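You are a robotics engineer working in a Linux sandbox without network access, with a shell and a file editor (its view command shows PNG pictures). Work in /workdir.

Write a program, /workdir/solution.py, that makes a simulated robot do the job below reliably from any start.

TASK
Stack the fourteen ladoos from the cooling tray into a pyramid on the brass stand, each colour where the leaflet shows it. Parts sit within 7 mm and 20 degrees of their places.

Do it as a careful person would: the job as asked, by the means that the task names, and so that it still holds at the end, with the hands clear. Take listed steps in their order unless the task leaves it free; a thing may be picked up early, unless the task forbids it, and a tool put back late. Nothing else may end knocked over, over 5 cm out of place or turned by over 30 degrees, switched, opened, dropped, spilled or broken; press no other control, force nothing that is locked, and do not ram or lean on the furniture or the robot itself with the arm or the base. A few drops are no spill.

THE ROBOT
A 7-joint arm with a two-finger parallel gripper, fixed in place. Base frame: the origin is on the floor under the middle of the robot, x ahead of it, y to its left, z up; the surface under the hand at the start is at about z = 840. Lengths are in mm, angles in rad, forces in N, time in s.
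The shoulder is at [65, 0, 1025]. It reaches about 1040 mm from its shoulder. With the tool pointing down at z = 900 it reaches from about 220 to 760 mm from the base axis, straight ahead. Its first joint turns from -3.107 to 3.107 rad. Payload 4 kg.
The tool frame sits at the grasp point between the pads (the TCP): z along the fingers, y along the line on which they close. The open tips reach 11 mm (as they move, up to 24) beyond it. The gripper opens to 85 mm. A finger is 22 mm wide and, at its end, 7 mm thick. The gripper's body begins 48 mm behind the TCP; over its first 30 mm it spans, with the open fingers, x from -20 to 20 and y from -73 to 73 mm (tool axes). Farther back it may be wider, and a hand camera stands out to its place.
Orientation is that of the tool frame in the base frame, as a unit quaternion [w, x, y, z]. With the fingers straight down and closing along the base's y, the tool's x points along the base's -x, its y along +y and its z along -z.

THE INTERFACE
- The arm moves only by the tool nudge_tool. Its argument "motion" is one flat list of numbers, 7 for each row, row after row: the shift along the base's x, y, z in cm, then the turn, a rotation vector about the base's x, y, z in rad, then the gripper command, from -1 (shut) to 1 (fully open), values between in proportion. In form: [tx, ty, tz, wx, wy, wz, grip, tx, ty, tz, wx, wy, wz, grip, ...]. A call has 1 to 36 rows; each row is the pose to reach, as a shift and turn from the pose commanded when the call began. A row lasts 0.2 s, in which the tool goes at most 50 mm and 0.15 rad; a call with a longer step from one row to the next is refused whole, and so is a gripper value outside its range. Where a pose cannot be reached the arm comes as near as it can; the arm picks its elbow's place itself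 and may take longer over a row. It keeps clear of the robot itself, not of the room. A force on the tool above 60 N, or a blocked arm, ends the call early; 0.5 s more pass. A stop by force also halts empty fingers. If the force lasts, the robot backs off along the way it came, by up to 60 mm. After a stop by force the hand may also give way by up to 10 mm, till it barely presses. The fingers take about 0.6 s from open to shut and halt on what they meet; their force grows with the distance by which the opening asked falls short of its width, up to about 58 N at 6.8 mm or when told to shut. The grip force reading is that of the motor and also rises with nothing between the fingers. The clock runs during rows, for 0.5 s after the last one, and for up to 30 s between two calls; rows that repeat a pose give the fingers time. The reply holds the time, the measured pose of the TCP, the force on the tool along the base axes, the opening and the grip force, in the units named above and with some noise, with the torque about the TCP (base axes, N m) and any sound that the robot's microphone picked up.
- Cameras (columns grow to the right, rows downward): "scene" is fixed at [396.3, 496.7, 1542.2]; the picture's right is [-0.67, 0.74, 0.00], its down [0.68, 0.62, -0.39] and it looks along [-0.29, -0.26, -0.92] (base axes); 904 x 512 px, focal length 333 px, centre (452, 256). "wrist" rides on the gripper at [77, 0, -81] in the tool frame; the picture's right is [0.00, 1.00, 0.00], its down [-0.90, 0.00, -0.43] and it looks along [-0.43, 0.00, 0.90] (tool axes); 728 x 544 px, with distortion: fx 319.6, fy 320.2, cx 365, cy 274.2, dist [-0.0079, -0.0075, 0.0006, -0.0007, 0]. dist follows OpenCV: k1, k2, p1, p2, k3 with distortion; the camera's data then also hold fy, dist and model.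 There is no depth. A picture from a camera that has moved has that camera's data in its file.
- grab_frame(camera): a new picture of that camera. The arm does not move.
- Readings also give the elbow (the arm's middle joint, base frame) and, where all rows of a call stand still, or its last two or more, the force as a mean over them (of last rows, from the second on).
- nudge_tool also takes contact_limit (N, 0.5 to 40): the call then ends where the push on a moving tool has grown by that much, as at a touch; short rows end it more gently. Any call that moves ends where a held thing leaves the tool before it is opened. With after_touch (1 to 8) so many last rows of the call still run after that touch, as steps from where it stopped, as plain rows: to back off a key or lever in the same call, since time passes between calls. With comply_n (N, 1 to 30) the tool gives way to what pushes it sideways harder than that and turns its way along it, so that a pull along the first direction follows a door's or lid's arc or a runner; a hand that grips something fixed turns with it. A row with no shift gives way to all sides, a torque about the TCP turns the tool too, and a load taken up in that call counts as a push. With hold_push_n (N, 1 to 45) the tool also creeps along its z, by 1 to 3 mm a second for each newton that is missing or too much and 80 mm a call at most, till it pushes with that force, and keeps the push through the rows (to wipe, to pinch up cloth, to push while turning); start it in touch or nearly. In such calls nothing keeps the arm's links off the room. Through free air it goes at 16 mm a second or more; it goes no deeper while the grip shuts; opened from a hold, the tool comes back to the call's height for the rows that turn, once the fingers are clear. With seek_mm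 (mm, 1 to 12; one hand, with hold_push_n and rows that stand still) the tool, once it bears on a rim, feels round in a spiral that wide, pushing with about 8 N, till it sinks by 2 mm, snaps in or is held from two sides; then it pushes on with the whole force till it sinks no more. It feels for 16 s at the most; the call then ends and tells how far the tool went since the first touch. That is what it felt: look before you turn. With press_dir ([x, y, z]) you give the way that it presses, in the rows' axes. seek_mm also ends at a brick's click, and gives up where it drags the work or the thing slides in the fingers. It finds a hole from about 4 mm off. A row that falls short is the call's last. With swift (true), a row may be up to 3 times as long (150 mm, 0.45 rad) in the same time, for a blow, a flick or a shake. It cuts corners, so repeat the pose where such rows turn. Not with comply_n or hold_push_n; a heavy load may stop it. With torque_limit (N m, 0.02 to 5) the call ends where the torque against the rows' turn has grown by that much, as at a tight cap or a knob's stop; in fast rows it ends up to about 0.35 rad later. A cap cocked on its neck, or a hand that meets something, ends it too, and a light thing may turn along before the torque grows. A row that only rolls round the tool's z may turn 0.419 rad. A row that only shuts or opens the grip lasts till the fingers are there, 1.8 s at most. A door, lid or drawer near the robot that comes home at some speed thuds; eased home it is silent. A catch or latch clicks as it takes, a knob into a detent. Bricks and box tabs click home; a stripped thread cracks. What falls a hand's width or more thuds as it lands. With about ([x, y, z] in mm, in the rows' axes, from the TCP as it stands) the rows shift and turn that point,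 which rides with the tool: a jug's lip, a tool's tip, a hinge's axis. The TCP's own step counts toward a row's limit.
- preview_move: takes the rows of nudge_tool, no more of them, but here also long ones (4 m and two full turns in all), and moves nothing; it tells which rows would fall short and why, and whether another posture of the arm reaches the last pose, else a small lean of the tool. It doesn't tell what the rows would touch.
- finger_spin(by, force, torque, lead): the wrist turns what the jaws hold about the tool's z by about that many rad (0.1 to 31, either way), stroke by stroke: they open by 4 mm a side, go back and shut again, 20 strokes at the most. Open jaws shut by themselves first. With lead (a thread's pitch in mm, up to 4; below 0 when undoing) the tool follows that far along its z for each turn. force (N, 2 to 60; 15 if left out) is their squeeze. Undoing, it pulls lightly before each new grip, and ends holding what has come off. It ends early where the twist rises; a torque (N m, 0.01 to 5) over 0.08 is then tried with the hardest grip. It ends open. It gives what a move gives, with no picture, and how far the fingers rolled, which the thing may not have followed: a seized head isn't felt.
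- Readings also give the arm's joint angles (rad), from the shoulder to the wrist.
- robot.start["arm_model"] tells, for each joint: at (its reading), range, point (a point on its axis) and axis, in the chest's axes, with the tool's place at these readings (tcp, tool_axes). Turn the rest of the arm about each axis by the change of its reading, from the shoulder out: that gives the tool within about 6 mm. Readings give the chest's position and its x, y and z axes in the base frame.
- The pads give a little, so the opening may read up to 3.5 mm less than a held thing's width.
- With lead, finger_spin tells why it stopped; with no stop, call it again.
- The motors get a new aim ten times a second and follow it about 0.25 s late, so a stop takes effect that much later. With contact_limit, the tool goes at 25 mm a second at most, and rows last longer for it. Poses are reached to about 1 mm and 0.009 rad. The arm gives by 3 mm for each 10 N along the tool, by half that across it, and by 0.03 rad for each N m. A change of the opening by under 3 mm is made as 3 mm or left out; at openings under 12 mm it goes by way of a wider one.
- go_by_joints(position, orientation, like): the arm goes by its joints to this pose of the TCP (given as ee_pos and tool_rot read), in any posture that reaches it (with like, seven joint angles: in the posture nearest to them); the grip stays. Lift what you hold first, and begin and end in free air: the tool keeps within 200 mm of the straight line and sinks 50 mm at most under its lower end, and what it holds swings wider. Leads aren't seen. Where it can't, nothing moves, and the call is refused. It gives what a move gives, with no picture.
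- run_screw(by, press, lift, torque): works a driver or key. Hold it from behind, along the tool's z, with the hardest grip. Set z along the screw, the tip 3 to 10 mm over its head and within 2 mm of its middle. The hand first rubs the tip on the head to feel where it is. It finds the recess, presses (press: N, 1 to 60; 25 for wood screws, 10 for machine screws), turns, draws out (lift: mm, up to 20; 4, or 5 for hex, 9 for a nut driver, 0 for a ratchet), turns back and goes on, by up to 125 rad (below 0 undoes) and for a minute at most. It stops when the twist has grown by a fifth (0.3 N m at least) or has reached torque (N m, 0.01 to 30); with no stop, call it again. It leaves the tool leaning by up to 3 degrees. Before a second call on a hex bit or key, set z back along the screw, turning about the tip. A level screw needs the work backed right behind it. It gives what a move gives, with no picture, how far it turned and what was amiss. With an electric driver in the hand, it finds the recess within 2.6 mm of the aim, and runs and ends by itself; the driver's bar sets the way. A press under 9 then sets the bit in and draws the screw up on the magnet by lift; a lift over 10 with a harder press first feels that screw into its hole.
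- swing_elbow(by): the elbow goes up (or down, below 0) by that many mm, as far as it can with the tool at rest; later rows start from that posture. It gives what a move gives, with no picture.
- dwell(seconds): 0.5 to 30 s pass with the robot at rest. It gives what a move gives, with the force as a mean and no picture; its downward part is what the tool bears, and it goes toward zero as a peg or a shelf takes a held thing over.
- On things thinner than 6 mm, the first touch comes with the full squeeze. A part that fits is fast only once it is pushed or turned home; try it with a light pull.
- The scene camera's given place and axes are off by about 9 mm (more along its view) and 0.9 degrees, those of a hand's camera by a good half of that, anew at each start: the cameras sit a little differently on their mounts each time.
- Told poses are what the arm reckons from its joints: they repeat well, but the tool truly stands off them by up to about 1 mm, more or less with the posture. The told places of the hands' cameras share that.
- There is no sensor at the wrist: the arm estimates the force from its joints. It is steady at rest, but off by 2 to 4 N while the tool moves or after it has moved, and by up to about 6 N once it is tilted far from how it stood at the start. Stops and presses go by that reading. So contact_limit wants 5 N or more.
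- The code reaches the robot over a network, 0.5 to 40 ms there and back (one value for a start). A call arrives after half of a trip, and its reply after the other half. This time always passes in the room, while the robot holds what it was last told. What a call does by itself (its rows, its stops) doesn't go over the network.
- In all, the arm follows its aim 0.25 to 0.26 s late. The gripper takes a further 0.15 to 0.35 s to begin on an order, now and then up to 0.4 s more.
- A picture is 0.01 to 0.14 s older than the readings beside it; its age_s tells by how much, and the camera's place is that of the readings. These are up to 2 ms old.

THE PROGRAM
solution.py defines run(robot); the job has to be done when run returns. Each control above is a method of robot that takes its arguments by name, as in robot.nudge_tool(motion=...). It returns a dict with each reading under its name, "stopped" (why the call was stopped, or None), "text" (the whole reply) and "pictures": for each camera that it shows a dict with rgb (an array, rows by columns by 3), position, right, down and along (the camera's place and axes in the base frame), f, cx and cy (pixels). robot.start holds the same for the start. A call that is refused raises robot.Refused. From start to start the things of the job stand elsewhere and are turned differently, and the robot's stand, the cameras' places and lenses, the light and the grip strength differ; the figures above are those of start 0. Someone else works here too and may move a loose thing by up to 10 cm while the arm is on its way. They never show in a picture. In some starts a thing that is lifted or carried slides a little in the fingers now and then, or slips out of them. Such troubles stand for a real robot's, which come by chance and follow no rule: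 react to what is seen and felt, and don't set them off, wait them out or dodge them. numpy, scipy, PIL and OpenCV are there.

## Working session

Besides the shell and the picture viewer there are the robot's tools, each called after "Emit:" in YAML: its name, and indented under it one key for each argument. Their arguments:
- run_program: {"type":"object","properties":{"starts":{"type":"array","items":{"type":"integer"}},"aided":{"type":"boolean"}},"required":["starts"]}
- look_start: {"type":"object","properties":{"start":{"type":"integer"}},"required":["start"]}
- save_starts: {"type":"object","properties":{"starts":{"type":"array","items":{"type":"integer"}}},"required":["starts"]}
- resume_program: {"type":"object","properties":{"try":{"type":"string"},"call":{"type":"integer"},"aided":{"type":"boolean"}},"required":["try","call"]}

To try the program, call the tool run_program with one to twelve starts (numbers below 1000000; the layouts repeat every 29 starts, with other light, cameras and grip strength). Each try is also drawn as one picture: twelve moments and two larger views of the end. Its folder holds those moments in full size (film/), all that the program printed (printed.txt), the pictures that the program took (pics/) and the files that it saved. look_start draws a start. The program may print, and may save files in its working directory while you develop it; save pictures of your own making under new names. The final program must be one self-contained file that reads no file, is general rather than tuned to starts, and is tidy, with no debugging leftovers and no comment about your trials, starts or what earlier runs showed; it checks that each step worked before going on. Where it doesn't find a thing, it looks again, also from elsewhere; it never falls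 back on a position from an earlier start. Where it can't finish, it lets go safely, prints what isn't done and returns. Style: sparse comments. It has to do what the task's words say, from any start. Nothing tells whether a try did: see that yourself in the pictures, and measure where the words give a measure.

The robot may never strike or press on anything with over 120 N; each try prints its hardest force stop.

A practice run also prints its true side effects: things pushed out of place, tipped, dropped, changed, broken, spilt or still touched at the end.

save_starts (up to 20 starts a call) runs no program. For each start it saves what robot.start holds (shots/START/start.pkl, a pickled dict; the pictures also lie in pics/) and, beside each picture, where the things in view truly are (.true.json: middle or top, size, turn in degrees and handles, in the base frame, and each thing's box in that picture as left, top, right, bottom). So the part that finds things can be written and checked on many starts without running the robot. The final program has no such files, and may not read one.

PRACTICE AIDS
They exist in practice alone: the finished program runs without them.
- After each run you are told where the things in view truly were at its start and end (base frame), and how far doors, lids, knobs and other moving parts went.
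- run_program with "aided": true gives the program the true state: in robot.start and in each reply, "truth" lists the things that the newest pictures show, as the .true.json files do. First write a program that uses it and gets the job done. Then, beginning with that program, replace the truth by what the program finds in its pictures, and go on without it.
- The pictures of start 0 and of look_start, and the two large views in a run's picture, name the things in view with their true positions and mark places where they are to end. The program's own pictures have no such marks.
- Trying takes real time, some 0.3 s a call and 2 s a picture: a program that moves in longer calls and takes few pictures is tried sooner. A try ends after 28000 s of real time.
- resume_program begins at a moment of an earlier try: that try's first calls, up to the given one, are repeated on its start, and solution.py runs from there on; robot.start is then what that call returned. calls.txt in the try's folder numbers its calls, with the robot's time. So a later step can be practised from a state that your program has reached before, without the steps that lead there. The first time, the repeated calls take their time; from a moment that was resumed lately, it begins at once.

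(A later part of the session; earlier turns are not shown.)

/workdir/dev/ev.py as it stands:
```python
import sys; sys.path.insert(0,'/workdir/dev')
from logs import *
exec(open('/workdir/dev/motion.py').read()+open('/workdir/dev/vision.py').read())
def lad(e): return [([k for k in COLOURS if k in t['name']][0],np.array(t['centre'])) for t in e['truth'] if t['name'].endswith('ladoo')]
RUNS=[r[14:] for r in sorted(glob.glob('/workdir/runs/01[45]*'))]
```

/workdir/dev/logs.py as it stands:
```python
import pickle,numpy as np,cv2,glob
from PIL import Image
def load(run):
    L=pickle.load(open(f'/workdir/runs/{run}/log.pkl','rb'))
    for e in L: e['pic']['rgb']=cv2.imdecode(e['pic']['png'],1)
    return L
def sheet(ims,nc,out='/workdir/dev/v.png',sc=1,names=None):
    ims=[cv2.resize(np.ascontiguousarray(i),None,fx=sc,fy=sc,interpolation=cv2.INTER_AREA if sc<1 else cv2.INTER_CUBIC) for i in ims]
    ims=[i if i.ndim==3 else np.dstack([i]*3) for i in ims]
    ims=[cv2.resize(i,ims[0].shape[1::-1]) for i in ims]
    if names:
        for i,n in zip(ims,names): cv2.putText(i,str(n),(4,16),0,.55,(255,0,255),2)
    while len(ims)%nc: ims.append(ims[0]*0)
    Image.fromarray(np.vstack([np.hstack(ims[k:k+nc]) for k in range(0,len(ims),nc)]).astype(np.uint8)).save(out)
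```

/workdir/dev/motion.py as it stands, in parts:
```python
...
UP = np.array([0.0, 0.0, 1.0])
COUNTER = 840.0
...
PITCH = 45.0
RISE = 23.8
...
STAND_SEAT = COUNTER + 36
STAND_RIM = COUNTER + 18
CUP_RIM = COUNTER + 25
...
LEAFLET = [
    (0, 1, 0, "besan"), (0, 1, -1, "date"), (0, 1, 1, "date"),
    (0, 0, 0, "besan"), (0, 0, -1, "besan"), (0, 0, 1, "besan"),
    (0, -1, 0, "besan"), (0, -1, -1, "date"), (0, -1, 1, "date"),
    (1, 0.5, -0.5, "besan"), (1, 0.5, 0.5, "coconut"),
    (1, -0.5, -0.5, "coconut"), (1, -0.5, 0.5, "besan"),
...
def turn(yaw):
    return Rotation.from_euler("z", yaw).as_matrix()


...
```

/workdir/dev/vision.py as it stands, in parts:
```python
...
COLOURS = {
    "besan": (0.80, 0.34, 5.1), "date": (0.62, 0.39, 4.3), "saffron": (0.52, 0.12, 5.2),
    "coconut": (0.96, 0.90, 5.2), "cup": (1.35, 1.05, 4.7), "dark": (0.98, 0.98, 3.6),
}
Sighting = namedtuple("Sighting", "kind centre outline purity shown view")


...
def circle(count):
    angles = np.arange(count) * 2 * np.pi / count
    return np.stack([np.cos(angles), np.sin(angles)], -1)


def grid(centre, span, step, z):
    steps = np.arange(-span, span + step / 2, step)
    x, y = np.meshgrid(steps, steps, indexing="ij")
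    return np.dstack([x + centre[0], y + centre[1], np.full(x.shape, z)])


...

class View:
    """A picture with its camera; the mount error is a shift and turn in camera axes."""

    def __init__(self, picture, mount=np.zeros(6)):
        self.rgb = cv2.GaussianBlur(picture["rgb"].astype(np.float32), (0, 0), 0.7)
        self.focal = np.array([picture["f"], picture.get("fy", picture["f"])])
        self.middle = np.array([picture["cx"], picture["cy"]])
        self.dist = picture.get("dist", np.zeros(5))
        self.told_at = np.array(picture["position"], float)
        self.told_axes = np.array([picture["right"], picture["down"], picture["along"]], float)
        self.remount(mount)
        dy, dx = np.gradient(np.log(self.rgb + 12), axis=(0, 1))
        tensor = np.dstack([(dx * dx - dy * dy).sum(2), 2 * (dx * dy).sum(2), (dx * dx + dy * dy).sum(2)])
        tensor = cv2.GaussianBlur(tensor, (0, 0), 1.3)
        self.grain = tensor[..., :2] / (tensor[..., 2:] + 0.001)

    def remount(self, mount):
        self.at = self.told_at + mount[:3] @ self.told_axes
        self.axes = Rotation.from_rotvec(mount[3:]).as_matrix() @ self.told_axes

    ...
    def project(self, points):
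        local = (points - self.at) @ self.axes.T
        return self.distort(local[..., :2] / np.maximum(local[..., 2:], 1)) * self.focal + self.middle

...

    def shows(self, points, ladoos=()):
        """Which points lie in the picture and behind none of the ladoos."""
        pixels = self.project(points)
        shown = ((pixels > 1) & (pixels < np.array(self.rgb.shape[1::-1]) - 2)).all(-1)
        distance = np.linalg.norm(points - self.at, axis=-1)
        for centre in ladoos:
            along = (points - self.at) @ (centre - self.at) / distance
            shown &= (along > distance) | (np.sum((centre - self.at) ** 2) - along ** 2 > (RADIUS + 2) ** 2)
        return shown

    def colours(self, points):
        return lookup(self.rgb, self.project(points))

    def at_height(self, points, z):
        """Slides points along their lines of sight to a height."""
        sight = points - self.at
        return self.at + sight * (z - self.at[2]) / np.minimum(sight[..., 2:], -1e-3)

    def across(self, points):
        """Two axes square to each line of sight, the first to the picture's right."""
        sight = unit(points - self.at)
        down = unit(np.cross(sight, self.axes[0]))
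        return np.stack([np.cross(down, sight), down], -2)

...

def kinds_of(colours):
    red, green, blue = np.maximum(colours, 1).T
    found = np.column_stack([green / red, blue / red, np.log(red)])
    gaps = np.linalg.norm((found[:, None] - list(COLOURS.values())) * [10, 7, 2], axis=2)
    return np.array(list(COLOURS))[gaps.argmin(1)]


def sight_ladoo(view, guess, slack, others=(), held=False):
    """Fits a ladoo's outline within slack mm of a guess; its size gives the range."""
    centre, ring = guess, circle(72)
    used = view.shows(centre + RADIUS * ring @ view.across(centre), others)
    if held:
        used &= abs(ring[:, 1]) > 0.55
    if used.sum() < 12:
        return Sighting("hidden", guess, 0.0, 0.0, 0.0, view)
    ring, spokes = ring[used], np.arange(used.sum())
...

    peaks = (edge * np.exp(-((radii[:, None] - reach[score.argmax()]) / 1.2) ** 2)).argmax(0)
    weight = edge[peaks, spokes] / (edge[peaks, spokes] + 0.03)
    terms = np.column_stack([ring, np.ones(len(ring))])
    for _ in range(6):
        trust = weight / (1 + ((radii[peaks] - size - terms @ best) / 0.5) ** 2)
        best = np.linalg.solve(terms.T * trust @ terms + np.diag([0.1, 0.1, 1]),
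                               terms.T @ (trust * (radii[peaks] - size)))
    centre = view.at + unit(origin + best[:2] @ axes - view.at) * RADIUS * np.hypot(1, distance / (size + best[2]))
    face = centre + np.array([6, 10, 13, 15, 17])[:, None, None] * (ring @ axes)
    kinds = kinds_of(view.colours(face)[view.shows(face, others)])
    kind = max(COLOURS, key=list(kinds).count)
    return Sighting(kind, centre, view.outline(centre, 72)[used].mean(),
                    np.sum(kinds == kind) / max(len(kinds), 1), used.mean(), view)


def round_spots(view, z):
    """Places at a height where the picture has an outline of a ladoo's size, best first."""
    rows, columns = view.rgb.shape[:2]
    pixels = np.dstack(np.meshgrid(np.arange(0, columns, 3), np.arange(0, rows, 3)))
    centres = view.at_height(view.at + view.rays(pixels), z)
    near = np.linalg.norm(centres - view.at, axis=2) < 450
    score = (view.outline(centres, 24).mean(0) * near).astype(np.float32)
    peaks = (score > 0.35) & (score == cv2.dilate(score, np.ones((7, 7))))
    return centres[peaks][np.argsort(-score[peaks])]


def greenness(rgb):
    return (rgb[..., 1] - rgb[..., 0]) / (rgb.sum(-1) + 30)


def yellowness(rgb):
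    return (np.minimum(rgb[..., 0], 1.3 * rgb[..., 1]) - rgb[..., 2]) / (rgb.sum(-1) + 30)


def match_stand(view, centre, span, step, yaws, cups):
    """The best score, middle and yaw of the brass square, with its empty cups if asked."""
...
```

View /workdir/dev/v.png

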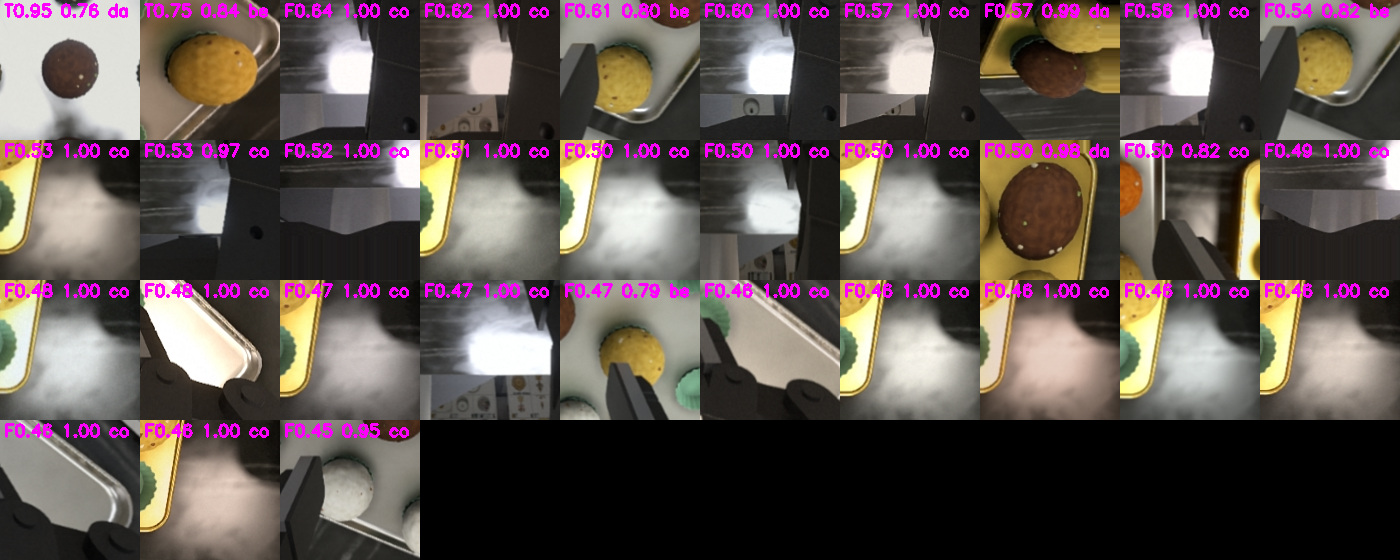

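```bash
cd /workdir/dev && cat >> vision.py <<'EOF'


def sight_cups(view, middle, yaw):
    """The stand's empty cups, as pairs of place on the stand and pixel."""
    points = grid((0, 0), 90, 0.5, CUP_RIM) @ turn(yaw).T + middle
    green = greenness(view.colours(points))
    level = 0.4 * np.median(green[green > 0.02]) if (green > 0.02).any() else 1
    mask = cv2.morphologyEx((green > level).astype(np.uint8), cv2.MORPH_OPEN, np.ones((5, 5)))
    shown = cv2.erode(view.shows(points).astype(np.uint8), np.ones((5, 5)), borderValue=0)
    cups = []
    for contour in cv2.findContours(mask, cv2.RETR_EXTERNAL, cv2.CHAIN_APPROX_NONE)[0]:
        moments = cv2.moments(contour)
        if not 3000 < moments["m00"] < 6200 or cv2.minEnclosingCircle(contour)[1] ** 2 > 0.42 * moments["m00"]:
            continue
        spot = np.array([moments["m01"], moments["m10"]]) / moments["m00"] / 2 - 90
        if shown[contour[:, 0, 1], contour[:, 0, 0]].all() and abs(spot).max() < 1.4 * PITCH:
            pixel = view.project(turn(yaw) @ np.append(spot, CUP_RIM) + middle)
            cups.append((np.append(np.round(spot / PITCH) * PITCH, CUP_RIM), pixel))
    return cups


def calibrate(seen, middle, yaw):
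    """Fits the camera's mount and the stand's pose to cups seen from several sides."""
    def misses(x):
        out = [x[:3] / 20, x[3:6] / 0.04]
        for view, cups in seen:
            view.remount(x[:6])
            for place, pixel in cups:
                point = turn(x[8]) @ place + [x[6], x[7], 0]
                out.append((view.project(point) - pixel) * np.linalg.norm(point - view.at) / view.focal)
        return np.concatenate(out)

    fit = least_squares(misses, np.r_[np.zeros(6), middle[:2], yaw], loss="soft_l1",
                        x_scale=[1, 1, 1, 0.01, 0.01, 0.01, 1, 1, 0.01])
    return fit.x[:6], np.append(fit.x[6:8], 0), fit.x[8], misses(fit.x)[6:].std()
EOF
cat > t7.py <<'EOF'
from ev import *
mounts=pickle.load(open('mounts.pkl','rb'))
for run in RUNS:
    L=load(run); C=[e for e in L if e['tag'] in('cal0','cal1','cal2','cal3')]
    t=[t for t in C[0]['truth'] if 'stand' in t['name']][0]; S0=np.array(t['centre'])*[1,1,0]
    seen=[];scs=[]
    for c in C:
        v=View(c['pic']); sc,S,y=match_stand(v,S0+[9,-14,0],80,2,np.radians(np.arange(-45,45,2)+t['yaw']+91),True); seen.append((v,sight_cups(v,S,y),S,y)); scs.append(sc)
    m,S,y,rms=calibrate([s[:2] for s in seen],S,y)
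    E=[];Z=[]
    for k in range(14):
        e=[e for e in L if e['tag']=='at%d'%k][0]; v=View(e['pic'],m); K,X=min(lad(e),key=lambda l:np.linalg.norm(l[1]-e['pos']))
        h=View([e for e in L if e['tag']=='hover%d'%k][0]['pic'],m)
        s=sight_ladoo(v,X,5); s2=sight_ladoo(h,X,5); E.append(np.r_[(v.at_height(s.centre,864)-X)@e['rot'][:,:2],(h.at_height(s2.centre,864)-X)@e['rot'][:,:2],s.centre[2]-864,s2.centre[2]-864])
    E=np.array(E)
    print(run[4:],[len(s[1]) for s in seen],min(scs).round(2),'dm',(m-mounts[run])[:3].round(1),'S',(S-S0)[:2].round(1),np.round((np.degrees(y)-t['yaw']+45)%90-45,1),'rms %.2f'%rms,'mean',E.mean(0).round(1),'max',abs(E).max(0).round(1))
EOF
python t7.py
```

```text
start0 [9, 9, 9, 9] 0.68 dm [-0.8 -1.3 -0.8] S [-0.2  1. ] -0.5 rms 0.18 mean [-0.1 -1.4 -0.  -1.5  1.1  0.5] max [1.1 2.1 1.1 2.3 2.1 2.9]
start15 [9, 9, 9, 9] 0.79 dm [-0.2  0.6 -0.4] S [-0.5 -0.3] 0.1 rms 0.14 mean [-0.6  0.3 -0.5  0.6  1.5  1.1] max [1.4 1.1 1.3 1.3 2.4 2.7]
start16 [9, 9, 9, 9] 0.41 dm [-1.   0.1 -0.5] S [-0.4  0.2] -0.2 rms 0.15 mean [-0.5 -0.8 -0.3 -0.5  1.3  1.4] max [1.2 1.4 1.  1.  1.8 2.7]
start17 [9, 9, 9, 9] 0.83 dm [-0.9  0.4 -0.1] S [-0.3  0.4] -0.0 rms 0.14 mean [-0.7 -0.2 -0.5  0.1  1.4  1.3] max [1.4 0.9 1.4 1.2 2.4 2.8]
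start22 [9, 9, 9, 9] 0.77 dm [-1.9  0.1 -0.6] S [-0.3  1. ] 0.1 rms 0.14 mean [-0.9 -0.8 -0.7 -0.7  1.5  1.4] max [1.7 2.3 1.8 2.1 2.6 2.8]
start26 [9, 9, 9, 9] 0.49 dm [ 0.   0.1 -1.1] S [-0.6  0.3] 0.0 rms 0.30 mean [-0.6  0.1 -0.4  0.1  1.6  1.4] max [1.6 0.4 0.9 0.6 2.5 2.8]
start1 [9, 9, 9, 9] 0.52 dm [ 1.1  0.1 -0.4] S [1.8 0.4] -0.5 rms 0.18 mean [ 0.1 -0.3  0.6 -0.2  1.3  1.1] max [0.8 1.6 1.4 1.3 2.1 2.4]
start10 [9, 9, 9, 9] 0.76 dm [ 0.8  0.3 -0.6] S [ 0.4 -0.7] -0.8 rms 0.15 mean [-0.2 -0.3 -0.2 -0.   1.2  0.5] max [1.1 1.  0.9 0.8 2.1 2.3]
start11 [9, 9, 9, 9] 0.7 dm [ 0.2  0.2 -0.1] S [0.1 0. ] -0.6 rms 0.14 mean [-0.2 -0.5  0.  -0.5  1.3  1.1] max [1.  1.2 0.7 1.2 2.3 2.3]
start2 [9, 9, 9, 9] 0.79 dm [-0.1 -0.1 -0.7] S [ 0.4 -0.3] 0.7 rms 0.14 mean [0.1 0.7 0.2 1.  1.3 1. ] max [1.1 1.5 0.9 2.  2.  2.3]
start3 [9, 9, 9, 9] 0.6 dm [-0.3  0.5 -0.2] S [ 0.  -0.5] 0.5 rms 0.11 mean [-0.6  0.6 -0.7  0.8  0.9  0.7] max [1.5 1.1 2.1 1.4 1.8 2.3]
start4 [9, 9, 9, 9] 0.49 dm [ 0.4 -0.8 -0.6] S [0.8 0. ] 0.2 rms 0.21 mean [0.2 0.  0.3 0.  1.4 1.4] max [0.6 1.3 0.8 1.2 2.7 2.6]
start6 [9, 9, 9, 9] 0.64 dm [ 0.   0.5 -0.1] S [0.5 0.7] 0.1 rms 0.15 mean [-0.5 -0.1 -0.3  0.   0.9  0.4] max [0.9 0.6 1.3 0.8 2.  2.1]
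start9 [9, 9, 9, 9] 0.66 dm [-0.4  1.9 -0.3] S [-0.8  0.3] -0.3 rms 0.15 mean [-1.4 -0.4 -1.  -0.6  1.3  1.6] max [2.2 1.7 1.9 1.7 2.5 3. ]
```

```bash
cd /workdir/dev && sed -i 's/^CUP_RIM = .*/CUP_RIM = COUNTER + 24.4/' motion.py && sed -i 's/distance \/ (size + best\[2\]))/distance \/ (size + best[2] - 0.1))/' vision.py && cat > t8.py <<'EOF'
from ev import *
import time
H=[];N=[];ST=[];PL=[];NEG=[]
for run in RUNS:
    L=load(run); C=[e for e in L if e['tag'] in('cal0','cal1','cal2','cal3')]; G={e['tag']:e for e in L}
    t=[t for t in C[0]['truth'] if 'stand' in t['name']][0]; S0=np.array(t['centre'])*[1,1,0]; y0=np.radians((t['yaw']+90)%90)
    m,S,y,rms=calibrate([(v,sight_cups(v,S0,y0)) for v in[View(c['pic']) for c in C]],S0,y0)
    seats=[S+turn(y)@[i*45.5,j*45.5,STAND_SEAT+l*RISE] for l,i,j,_ in LEAFLET]
    for k in range(14):
        held=np.array(G['done%d'%k]['note'][2]); kind=LEAFLET[k][3]
        for tag in('over','low'):
            e=G[tag+str(k)]; v=View(e['pic'],m); K,X=min(lad(e),key=lambda l:np.linalg.norm(l[1]-e['pos']-e['rot']@held))
            s=sight_ladoo(v,e['pos']+e['rot']@(held+[3,0,3]),10,held=True); d=(s.centre-X)@e['rot']
            H.append((*d,s.outline,s.purity))
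            if s.kind!=kind or np.linalg.norm(d)>4.5 or s.outline<.45 or s.purity<.7: print('held',run,tag,k,kind,s.kind,d.round(1),round(s.outline,2),round(s.purity,2))
        for tag in('hover','done'):
            e=G[tag+str(k)]; v=View(e['pic'],m); s=sight_ladoo(v,e['pos']+e['rot']@held,10,held=True)
            if s.kind not in('dark','cup'): N.append((s.outline,s.purity))
        for tag in('over','done'):
            e=G[tag+str(k)]; v=View(e['pic'],m); sc,S1,y1=match_stand(v,S,120,2,y+np.radians([-4,-2,0,2,4]),False)
            ST.append((tag=='done',sc,np.linalg.norm(S1-S),abs(np.degrees(y1-y))))
        for j in range(k+1):
            s=sight_ladoo(v,seats[j],5,[seats[n] for n in range(k+1) if n!=j]); 
            if s.shown>.3:
                d=np.linalg.norm(v.at_height(s.centre,seats[j][2])-seats[j]); PL.append((j==k,s.shown,s.outline,s.purity,d,s.centre[2]-seats[j][2]))
                if s.kind!=LEAFLET[j][3] or d>3.5 or (j==k and s.outline<.45): print('placed',run,k,j,s.kind,np.round(PL[-1],2))
        if k<13 and LEAFLET[k+1][3]=='besan':
            s=sight_ladoo(v,seats[k+1],5,seats[:k+1])
            if s.kind=='besan': NEG.append((s.outline,s.purity,np.linalg.norm(v.at_height(s.centre,seats[k+1][2])-seats[k+1]),s.centre[2]-seats[k+1][2]))
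P=lambda n,a:print(n,len(a),np.percentile(a,[0,2,50,98,100],axis=0).round(2).T.tolist())
P('held',H);P('empty',N);ST=np.array(ST);P('over',ST[ST[:,0]==0,1:]);P('done',ST[ST[:,0]==1,1:]);PL=np.array(PL);P('last',PL[PL[:,0]==1,1:]);P('older',PL[PL[:,0]==0,1:]);P('neg',NEG)
EOF
time python t8.py | tail -50
```

```text
placed 014_start15 13 6 besan [ 0.    0.38  0.47  1.    4.78 -0.46]
placed 014_start16 13 6 besan [ 0.    0.38  0.55  1.    4.38 -0.79]
held 014_start22 low 5 besan besan [ 0.2 -1.4 -0.4] 0.76 0.68
placed 014_start22 12 6 besan [ 0.    0.39  0.43  1.    3.76 -0.07]
placed 014_start22 13 6 besan [0.   0.38 0.52 1.   5.11 3.2 ]
held 014_start26 low 6 besan besan [-0.1 -0.3  0. ] 0.68 0.6
placed 015_start10 9 6 besan [0.   1.   0.61 1.   4.55 5.69]
placed 015_start10 10 6 besan [0.   1.   0.57 1.   4.77 7.56]
placed 015_start10 13 6 besan [0.   0.38 0.53 1.   4.9  0.8 ]
placed 015_start2 12 6 besan [ 0.    0.4   0.45  1.    4.9  -2.57]
placed 015_start2 13 6 besan [0.   0.38 0.53 1.   4.69 1.92]
placed 015_start3 12 6 besan [0.   0.39 0.48 1.   4.09 2.57]
held 015_start4 low 4 besan besan [1.1 0.3 0.2] 0.75 0.68
held 015_start4 low 6 besan besan [ 1.2  0.6 -0.3] 0.79 0.67
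placed 015_start4 12 6 besan [0.   0.39 0.49 0.99 3.65 2.83]
placed 015_start4 13 6 besan [0.   0.38 0.5  1.   5.53 2.15]
held 392 [[-1.73, -1.03, 0.36, 1.75, 2.31], [-2.16, -1.68, -0.15, 1.14, 1.3], [-2.12, -1.68, -0.5, 0.54, 0.86], [0.49, 0.63, 0.77, 0.92, 0.94], [0.6, 0.73, 0.99, 1.0, 1.0]]
empty 159 [[-0.2, -0.13, 0.2, 0.49, 0.56], [0.36, 0.41, 0.77, 0.99, 1.0]]
over 196 [[0.22, 0.29, 0.6, 0.78, 0.81], [0.0, 0.0, 2.0, 12.94, 52.35], [0.0, 0.0, 0.0, 2.0, 2.0]]
done 196 [[0.22, 0.29, 0.64, 0.8, 0.86], [0.0, 0.0, 2.83, 8.64, 46.86], [0.0, 0.0, 0.0, 0.0, 2.0]]
last 196 [[0.65, 0.68, 1.0, 1.0, 1.0], [0.58, 0.62, 0.81, 0.91, 0.93], [0.92, 0.96, 0.99, 1.0, 1.0], [0.02, 0.08, 0.67, 1.64, 2.14], [-2.08, -1.36, 0.75, 2.64, 4.05]]
older 1218 [[0.31, 0.33, 0.76, 1.0, 1.0], [0.41, 0.55, 0.82, 0.94, 0.97], [0.92, 0.95, 0.99, 1.0, 1.0], [0.03, 0.12, 0.68, 2.02, 5.53], [-7.78, -2.24, 0.29, 2.58, 8.81]]
neg 28 [[-0.15, -0.14, -0.07, 0.03, 0.03], [0.45, 0.48, 0.65, 0.82, 0.85], [1.81, 1.93, 5.2, 5.8, 5.81], [-7.01, -6.57, -2.76, 4.03, 5.13]]
real	1m21.260s
user	1m45.893s
sys	0m0.596s
```

```bash
cd /workdir/dev && python - <<'EOF'
s=open('vision.py').read()
a=s.index('def yellowness'); b=s.index('def sight_cups')
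s=s[:a]+'''def match_stand(view, things, centre, span, step, yaws):
    """The best score, middle and yaw for a stand that bears these (kind, place) things."""
    radii = np.linalg.norm(grid((0, 0), 28, step, 0.0), axis=2)
    disc, ring = radii < 18, (radii > 20) & (radii < 26)
    kernel = (disc / disc.sum() - 0.6 * ring / ring.sum()).astype(np.float32)
    maps = {}
    for z in {place[2] for _, place in things}:
        kinds = kinds_of(view.colours(grid(centre, span + 72, step, z)))
        for kind in {kind for kind, place in things if place[2] == z}:
            maps[kind, z] = cv2.filter2D((kinds == kind).astype(np.float32), -1, kernel)
    count, best = 2 * span // step + 1, (-1, None, None)
    for yaw in yaws:
        score = np.zeros((count, count), np.float32)
        for kind, place in things:
            row, column = ((turn(yaw) @ place)[:2] + 72 + span) / step
            score += cv2.getRectSubPix(maps[kind, place[2]], (count, count), (column, row)) / len(things)
        if score.max() > best[0]:
            cell = np.unravel_index(score.argmax(), score.shape)
            best = (score.max(), np.append(np.add(centre[:2], np.multiply(cell, step)) - span, 0), yaw)
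    return best


'''+s[b:]
a=s.index('def kinds_of'); b=s.index('def sight_ladoo')
s=s[:a]+'''def kinds_of(colours):
    red, green, blue = np.moveaxis(np.maximum(colours, 1), -1, 0)
    found = np.stack([green / red, blue / red, np.log(red)], -1)[..., None, :]
    gaps = np.linalg.norm((found - list(COLOURS.values())) * [10, 7, 2], axis=-1)
    return np.array(list(COLOURS))[gaps.argmin(-1)]


'''+s[b:]
s=s.replace('''    def shows(self, points, ladoos=()):
        """Which points lie in the picture and behind none of the ladoos."""
        pixels = self.project(points)
        shown = ((pixels > 1) & (pixels < np.array(self.rgb.shape[1::-1]) - 2)).all(-1)
''','''    def shows(self, points, ladoos=(), clear=False):
        """Which points lie in the picture, behind none of the ladoos and, if asked, clear of the fingers."""
        pixels = self.project(points)
        limit = (self.rgb.shape[1] - 2, self.fingers if clear else self.rgb.shape[0] - 2)
        shown = ((pixels > 1) & (pixels < limit)).all(-1)
''').replace('''        self.remount(mount)
        dy''','''        self.fingers = int(picture["cy"] + 0.1 * picture["f"])
        self.remount(mount)
        dy''').replace('''    rows, columns = view.rgb.shape[:2]
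    pixels = np.dstack(np.meshgrid(np.arange(0, columns, 3), np.arange(0, rows, 3)))''','''    pixels = np.dstack(np.meshgrid(np.arange(0, view.rgb.shape[1], 3), np.arange(0, view.fingers, 3)))''')
open('vision.py','w').write(s)
EOF
cat > t9.py <<'EOF'
from ev import *
import json,time
PL=[np.array([i*PITCH,j*PITCH,STAND_SEAT+l*RISE]) for l,i,j,_ in LEAFLET]
def things(n): return [(LEAFLET[k][3],PL[k]) if k<n else ('cup',PL[k]*[1,1,0]+CUP_RIM*UP) for k in range(max(n,9))]
A=[]
for i in range(32):
    s=pickle.load(open(f'../shots/{i}/start.pkl','rb')); T=[t for c in('scene','wrist') for t in json.load(open(f'../shots/{i}/pics/000_{c}.true.json'))['things'] if 'stand' in t['name']]
    r=[match_stand(View(s['pictures'][c]),things(0),(500,100),600,4,np.radians(np.arange(0,90,5))) for c in('scene','wrist')]
    ref=T[0]['centre'][:2] if T else r[1][1][:2]
    print('%d:'%i,*['%.2f/%d/%d'%(x[0],np.linalg.norm(x[1][:2]-ref),round(np.degrees(x[2]))) for x in r],end=' | ')
print()
M=[];AG=[];AGS=[]
def agree(v,th,S,y,extra=[]):
    balls=[S+turn(y)@p for k,p in th if k!='cup']; good=[]
    for k,p in th:
        c=S+turn(y)@p; ax=np.eye(3)[:2] if k=='cup' else v.across(c)
        pts=(c+np.array([7,14])[:,None,None]*(circle(12)@ax)).reshape(-1,3)
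        sh=v.shows(pts,[b for b in balls if np.linalg.norm(b-c)>1]+extra,True); good+=list((kinds_of(v.colours(pts))==k)[sh])
    return np.mean(good) if len(good)>=8 else 1.,len(good)
for run in RUNS:
    L=load(run); C=[e for e in L if e['tag'] in('cal0','cal1','cal2','cal3')]; G={e['tag']:e for e in L}
    t=[t for t in C[0]['truth'] if 'stand' in t['name']][0]; S0=np.array(t['centre'])*[1,1,0]; y0=np.radians((t['yaw']+90)%90)
    V=[View(c['pic']) for c in C]; m,S,y,rms=calibrate([(v,sight_cups(v,S0,y0)) for v in V],S0,y0)
    tt=np.array([[76.5,t,STAND_RIM] for t in(73.5,75,76.5)]+[[t,76.5,STAND_RIM] for t in(73.5,75)])
    col=np.array([[v.colours((tt*[a,b,1])@turn(y).T+S) for a,b in((-1,1),(1,-1),(1,1),(-1,-1))] for v in V])
    yel=(col[...,0]-col[...,2])/(col.sum(-1)+30); print(run[4:],np.median(yel.mean(2),0).round(2),end=' ')
    for k in range(14):
        v=View(G['done%d'%k]['pic'],m); 
        if k%2:
            sc,S1,y1=match_stand(v,things(k+1),S+[13.3,-40.6,0],120,2,y+np.radians(np.arange(-31,30,2))); M.append((k,sc,np.linalg.norm(S1-S),abs(np.degrees(y1-y))))
        a=agree(v,things(k+1),S,y); e=G['over%d'%k]; o=View(e['pic'],m); hb=[e['pos']+e['rot']@G['done%d'%k]['note'][2]]; b=agree(o,things(k),S,y,hb)
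        AG.append((*a,*b)); AGS.append([agree(o,things(k),S+[d*.8,d*.6,0],y,hb)[0] for d in(8,15,30,60)])
P=lambda n,a:print(n,len(a),np.percentile(a,[0,2,50,98,100],axis=0).round(2).T.tolist())
print(); M=np.array(M)
for k in range(1,14,2): P(k,M[M[:,0]==k,1:])
P('agree',AG);P('shifted',AGS)
EOF
time python t9.py
```

```text
0: 0.74/4/45 0.82/0/45 | 1: 0.78/10/45 0.94/2/45 | 2: 0.74/20/0 0.89/4/0 | 3: 0.80/1/45 0.93/7/45 | 4: 0.71/18/45 0.88/4/45 | 5: 0.90/10/0 0.89/10/0 | 6: 0.77/9/45 0.90/9/45 | 7: 0.86/34/0 0.86/10/0 | 8: 0.86/2/0 0.83/4/0 | 9: 0.73/9/45 0.86/9/45 | 10: 0.76/8/45 0.83/0/45 | 11: 0.83/16/45 0.85/6/45 | 12: 0.89/16/0 0.72/8/0 | 13: 0.33/13/45 0.94/7/45 | 14: 0.64/10/45 0.89/10/45 | 15: 0.75/23/0 0.73/13/0 | 16: 0.77/16/45 0.89/0/45 | 17: 0.83/24/0 0.91/2/0 | 18: 0.56/20/45 0.85/0/45 | 19: 0.81/12/45 0.85/0/45 | 20: 0.81/4/45 0.89/0/45 | 21: 0.65/4/45 0.91/2/45 | 22: 0.88/16/0 0.88/4/0 | 23: 0.81/25/45 0.86/0/45 | 24: 0.79/6/0 0.88/10/0 | 25: 0.86/16/45 0.96/7/45 | 26: 0.67/943/45 0.00/0/0 | 27: 0.66/11/45 0.83/0/45 | 28: 0.82/18/0 0.71/8/0 | 29: 0.82/2/45 0.86/6/45 | 30: 0.76/7/45 0.92/4/45 | 31: 0.69/13/0 0.87/6/0 | 
start0 [0.2  0.06 0.05 0.06] start15 [0.17 0.03 0.02 0.03] start16 [0.24 0.03 0.01 0.04] start17 [0.18 0.03 0.03 0.04] start22 [0.21 0.04 0.03 0.03] start26 [0.22 0.09 0.1  0.1 ] start1 [ 0.19  0.01 -0.    0.02] start10 [ 0.19  0.01 -0.    0.02] start11 [0.21 0.06 0.06 0.06] start2 [0.19 0.02 0.02 0.02] start3 [ 0.17  0.   -0.    0.01] start4 [0.21 0.06 0.03 0.06] start6 [ 0.2   0.01 -0.    0.02] start9 [0.19 0.07 0.08 0.08] 
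1 14 [[0.49, 0.6, 0.92, 0.93, 0.93], [0.92, 0.92, 0.92, 0.92, 0.92], [1.0, 1.0, 1.0, 1.0, 1.0]]
3 14 [[0.6, 0.66, 0.85, 0.87, 0.87], [0.92, 0.92, 0.92, 1.57, 1.57], [1.0, 1.0, 1.0, 1.0, 1.0]]
5 14 [[0.64, 0.66, 0.76, 0.8, 0.8], [0.92, 0.92, 0.92, 1.57, 1.57], [1.0, 1.0, 1.0, 1.0, 1.0]]
7 14 [[0.66, 0.66, 0.69, 0.72, 0.72], [0.92, 0.92, 0.92, 2.69, 2.69], [1.0, 1.0, 1.0, 1.0, 1.0]]
9 14 [[0.59, 0.59, 0.63, 0.66, 0.66], [0.92, 0.92, 1.57, 2.69, 2.69], [1.0, 1.0, 1.0, 1.0, 1.0]]
11 14 [[0.58, 0.58, 0.61, 0.63, 0.63], [0.92, 0.92, 0.92, 2.4, 2.69], [1.0, 1.0, 1.0, 1.0, 1.0]]
13 14 [[0.51, 0.51, 0.53, 0.55, 0.55], [0.92, 0.92, 0.92, 1.57, 1.57], [1.0, 1.0, 1.0, 1.0, 1.0]]
agree 196 [[0.53, 0.72, 1.0, 1.0, 1.0], [207.0, 207.0, 216.0, 227.0, 230.0], [0.57, 0.8, 0.99, 1.0, 1.0], [60.0, 63.9, 187.0, 214.0, 214.0]]
shifted 196 [[0.41, 0.65, 0.85, 0.94, 0.95], [0.28, 0.5, 0.64, 0.8, 0.82], [0.11, 0.13, 0.34, 0.5, 0.61], [0.05, 0.13, 0.25, 0.58, 1.0]]
real	0m36.122s
user	0m34.792s
sys	0m0.996s
```

```bash
cd /workdir/dev && python - <<'EOF'
s=open('vision.py').read()
s=s.replace('''        self.rgb = cv2.GaussianBlur(picture["rgb"].astype(np.float32), (0, 0), 0.7)
''','''        self.rgb = balanced(cv2.GaussianBlur(picture["rgb"].astype(np.float32), (0, 0), 0.7))
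''').replace('''class View:''','''def balanced(rgb):
    """Takes out the colour cast, going by the greyish pixels."""
    pixels = rgb[::4, ::4].reshape(-1, 3) + 1
    ratios = pixels / pixels[:, 1:2]
    grey = (abs(ratios - 1).max(1) < 0.25) & (pixels[:, 1] > 30) & (pixels.max(1) < 230)
    return rgb / np.median(ratios[grey], axis=0) if grey.any() else rgb


class View:''')
open('vision.py','w').write(s)
EOF
cat > t10.py <<'EOF'
from ev import *
mounts=pickle.load(open('mounts.pkl','rb'))
PL=[np.array([i*PITCH,j*PITCH,STAND_SEAT+l*RISE]) for l,i,j,_ in LEAFLET]
D={k:[] for k in COLOURS}; rng=np.random.default_rng(0)
for run in RUNS:
    L=load(run); wb=[]
    t=[t for t in L[2]['truth'] if 'stand' in t['name']][0]; S=np.array(t['centre'])*[1,1,0]; y=np.radians((t['yaw']+90)%90)
    for e in L[2::2]:
        v=View(e['pic'],mounts[run]); T=lad(e); wb.append(cv2.blur(e['pic']['rgb'].astype(float),(99,99))[200,300]/cv2.blur(v.rgb,(99,99))[200,300])
        for k,X in T:
            pts=(X+np.array([6,12,16])[:,None,None]*(circle(6)@v.across(X))).reshape(-1,3)
            near=np.linalg.norm(X-e['pos'])<25
            sh=v.shows(pts,[b for _,b in T if b is not X],not near); D[k]+=list(v.colours(pts)[sh])
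        if e['tag'][:3]=='cal' or e['tag'] in('done0','done1','done2','over1','over2','over3'):
            for p in PL[6:9]:
                pts=(S+turn(y)@(p*[1,1,0]+CUP_RIM*UP)+np.array([6,13])[:,None,None]*(circle(6)@np.eye(3)[:2])).reshape(-1,3)
                D['cup']+=list(v.colours(pts)[v.shows(pts,[b for _,b in T],True)])
        D['dark']+=list(v.rgb[rng.integers(510,540,6),rng.integers(120,190,6)])
    print(run[4:],np.mean(wb,0)[[0,2]].round(2),np.std(wb,0)[[0,2]].round(3),end='; ')
print()
for k,c in D.items():
    c=np.maximum(np.array(c),1); f=np.column_stack([c[:,1]/c[:,0],c[:,2]/c[:,0],np.log(c[:,0])]); u,n=np.unique(kinds_of(c),return_counts=True)
    print(k,len(c),np.percentile(f,[2,16,50,84,98],axis=0).round(2).T.tolist(),{str(a):float(b) for a,b in zip(u,(n/n.sum()).round(3))})
pickle.dump(D,open('cols.pkl','wb'))
EOF
python t10.py
```

```text
start0 [1.06 0.9 ] [0.005 0.009]; start15 [1.01 0.94] [0.004 0.007]; start16 [1.02 0.89] [0.005 0.009]; start17 [1.01 0.92] [0.004 0.009]; start22 [1.05 0.94] [0.004 0.009]; start26 [1.15 0.86] [0.006 0.01 ]; start1 [0.99 0.94] [0.006 0.008]; start10 [0.98 0.95] [0.005 0.008]; start11 [1.08 0.9 ] [0.003 0.009]; start2 [0.99 0.95] [0.005 0.008]; start3 [0.97 0.97] [0.005 0.007]; start4 [1.05 0.86] [0.005 0.01 ]; start6 [1.   0.94] [0.004 0.009]; start9 [1.1  0.87] [0.004 0.008]; 
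besan 25240 [[0.77, 0.8, 0.82, 0.84, 0.88], [0.3, 0.34, 0.37, 0.41, 0.47], [4.35, 4.81, 5.13, 5.31, 5.44]] {'besan': 0.986, 'coconut': 0.003, 'dark': 0.0, 'date': 0.011}
date 15224 [[0.56, 0.61, 0.63, 0.66, 0.79], [0.3, 0.38, 0.42, 0.48, 0.57], [3.58, 4.05, 4.35, 4.56, 4.77]] {'besan': 0.011, 'coconut': 0.012, 'dark': 0.0, 'date': 0.977}
saffron 3307 [[0.49, 0.52, 0.54, 0.56, 0.62], [0.06, 0.1, 0.12, 0.15, 0.25], [4.44, 4.82, 5.17, 5.33, 5.46]] {'besan': 0.01, 'coconut': 0.002, 'date': 0.004, 'saffron': 0.985}
coconut 5093 [[0.94, 0.97, 0.99, 1.0, 1.04], [0.88, 0.94, 0.98, 1.01, 1.07], [4.41, 4.91, 5.21, 5.39, 5.5]] {'coconut': 0.981, 'dark': 0.019, 'date': 0.0}
cup 2258 [[1.3, 1.34, 1.36, 1.42, 1.48], [1.06, 1.15, 1.19, 1.21, 1.24], [4.12, 4.39, 4.69, 4.86, 4.99]] {'cup': 1.0}
dark 3276 [[0.87, 0.95, 0.99, 1.02, 1.07], [0.76, 0.93, 1.02, 1.08, 1.16], [2.17, 2.74, 3.36, 3.75, 5.07]] {'besan': 0.006, 'coconut': 0.073, 'cup': 0.003, 'dark': 0.917, 'date': 0.0}
```

```bash
cd /workdir/dev && python - <<'EOF'
s=open('vision.py').read()
a=s.index('    "besan": (0.80'); b=s.index('}\nSighting')
s=s[:a]+'''    "besan": (0.82, 0.37, 5.0), "date": (0.63, 0.42, 4.3), "saffron": (0.54, 0.12, 5.1),
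    "coconut": (0.99, 0.98, 5.1), "cup": (1.37, 1.19, 4.7), "dark": (0.99, 1.0, 3.5),
'''+s[b:]
s+='''

def wall_gap(view, ladoo, front):
    """How far left of a ladoo the dark counter meets the pale wall, if that shows."""
    along, out = np.meshgrid(np.arange(-400, 400, 5.0), np.arange(50, 150, 2.0), indexing="ij")
    points = np.dstack([along, out, np.full(out.shape, COUNTER - ladoo[2])]) @ turn(front).T + ladoo
    light, shown = np.log(view.colours(points).mean(2) + 12), view.shows(points, clear=True)
    both = shown[:, 4:] & shown[:, :-4]
    rise = ((light[:, 4:] - light[:, :-4] > 0.25) & both).sum(0) / np.maximum(both.sum(0), 25)
    return out[0, 3 + np.argmax(rise > 0.5)] if rise.max() > 0.5 else None
'''
open('vision.py','w').write(s)
EOF
cat > t11.py <<'EOF'
from ev import *
import json
mounts=pickle.load(open('mounts.pkl','rb'))
for run in RUNS:
    L=load(run); G={e['tag']:e for e in L}
    t=[t for t in L[2]['truth'] if 'stand' in t['name']][0]; S=np.array(t['centre'])*[1,1,0]; y=np.radians((t['yaw']+90)%90); V=turn(y)[:,1]
    X=max((x for k,x in lad(G['cal4'])),key=lambda x:x@V)
    print(run[4:],'true',round(398-(X-S)@V),[wall_gap(View(G[g]['pic'],mounts[run]),X,y) for g in('cal0','cal4','cal5')])
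EOF
python t11.py | sed 's/np.float64//g'
```

```text
start0 true 73 [None, None, (72.0)]
start15 true 113 [None, None, (112.0)]
start16 true 68 [None, None, (66.0)]
start17 true 89 [None, None, (88.0)]
start22 true 62 [None, None, (62.0)]
start26 true 68 [None, None, (68.0)]
start1 true 75 [None, None, (72.0)]
start10 true 101 [None, None, (98.0)]
start11 true 111 [None, None, (110.0)]
start2 true 108 [None, None, (106.0)]
start3 true 93 [None, None, (92.0)]
start4 true 77 [None, None, (74.0)]
start6 true 68 [None, None, (66.0)]
start9 true 96 [None, None, (96.0)]
```

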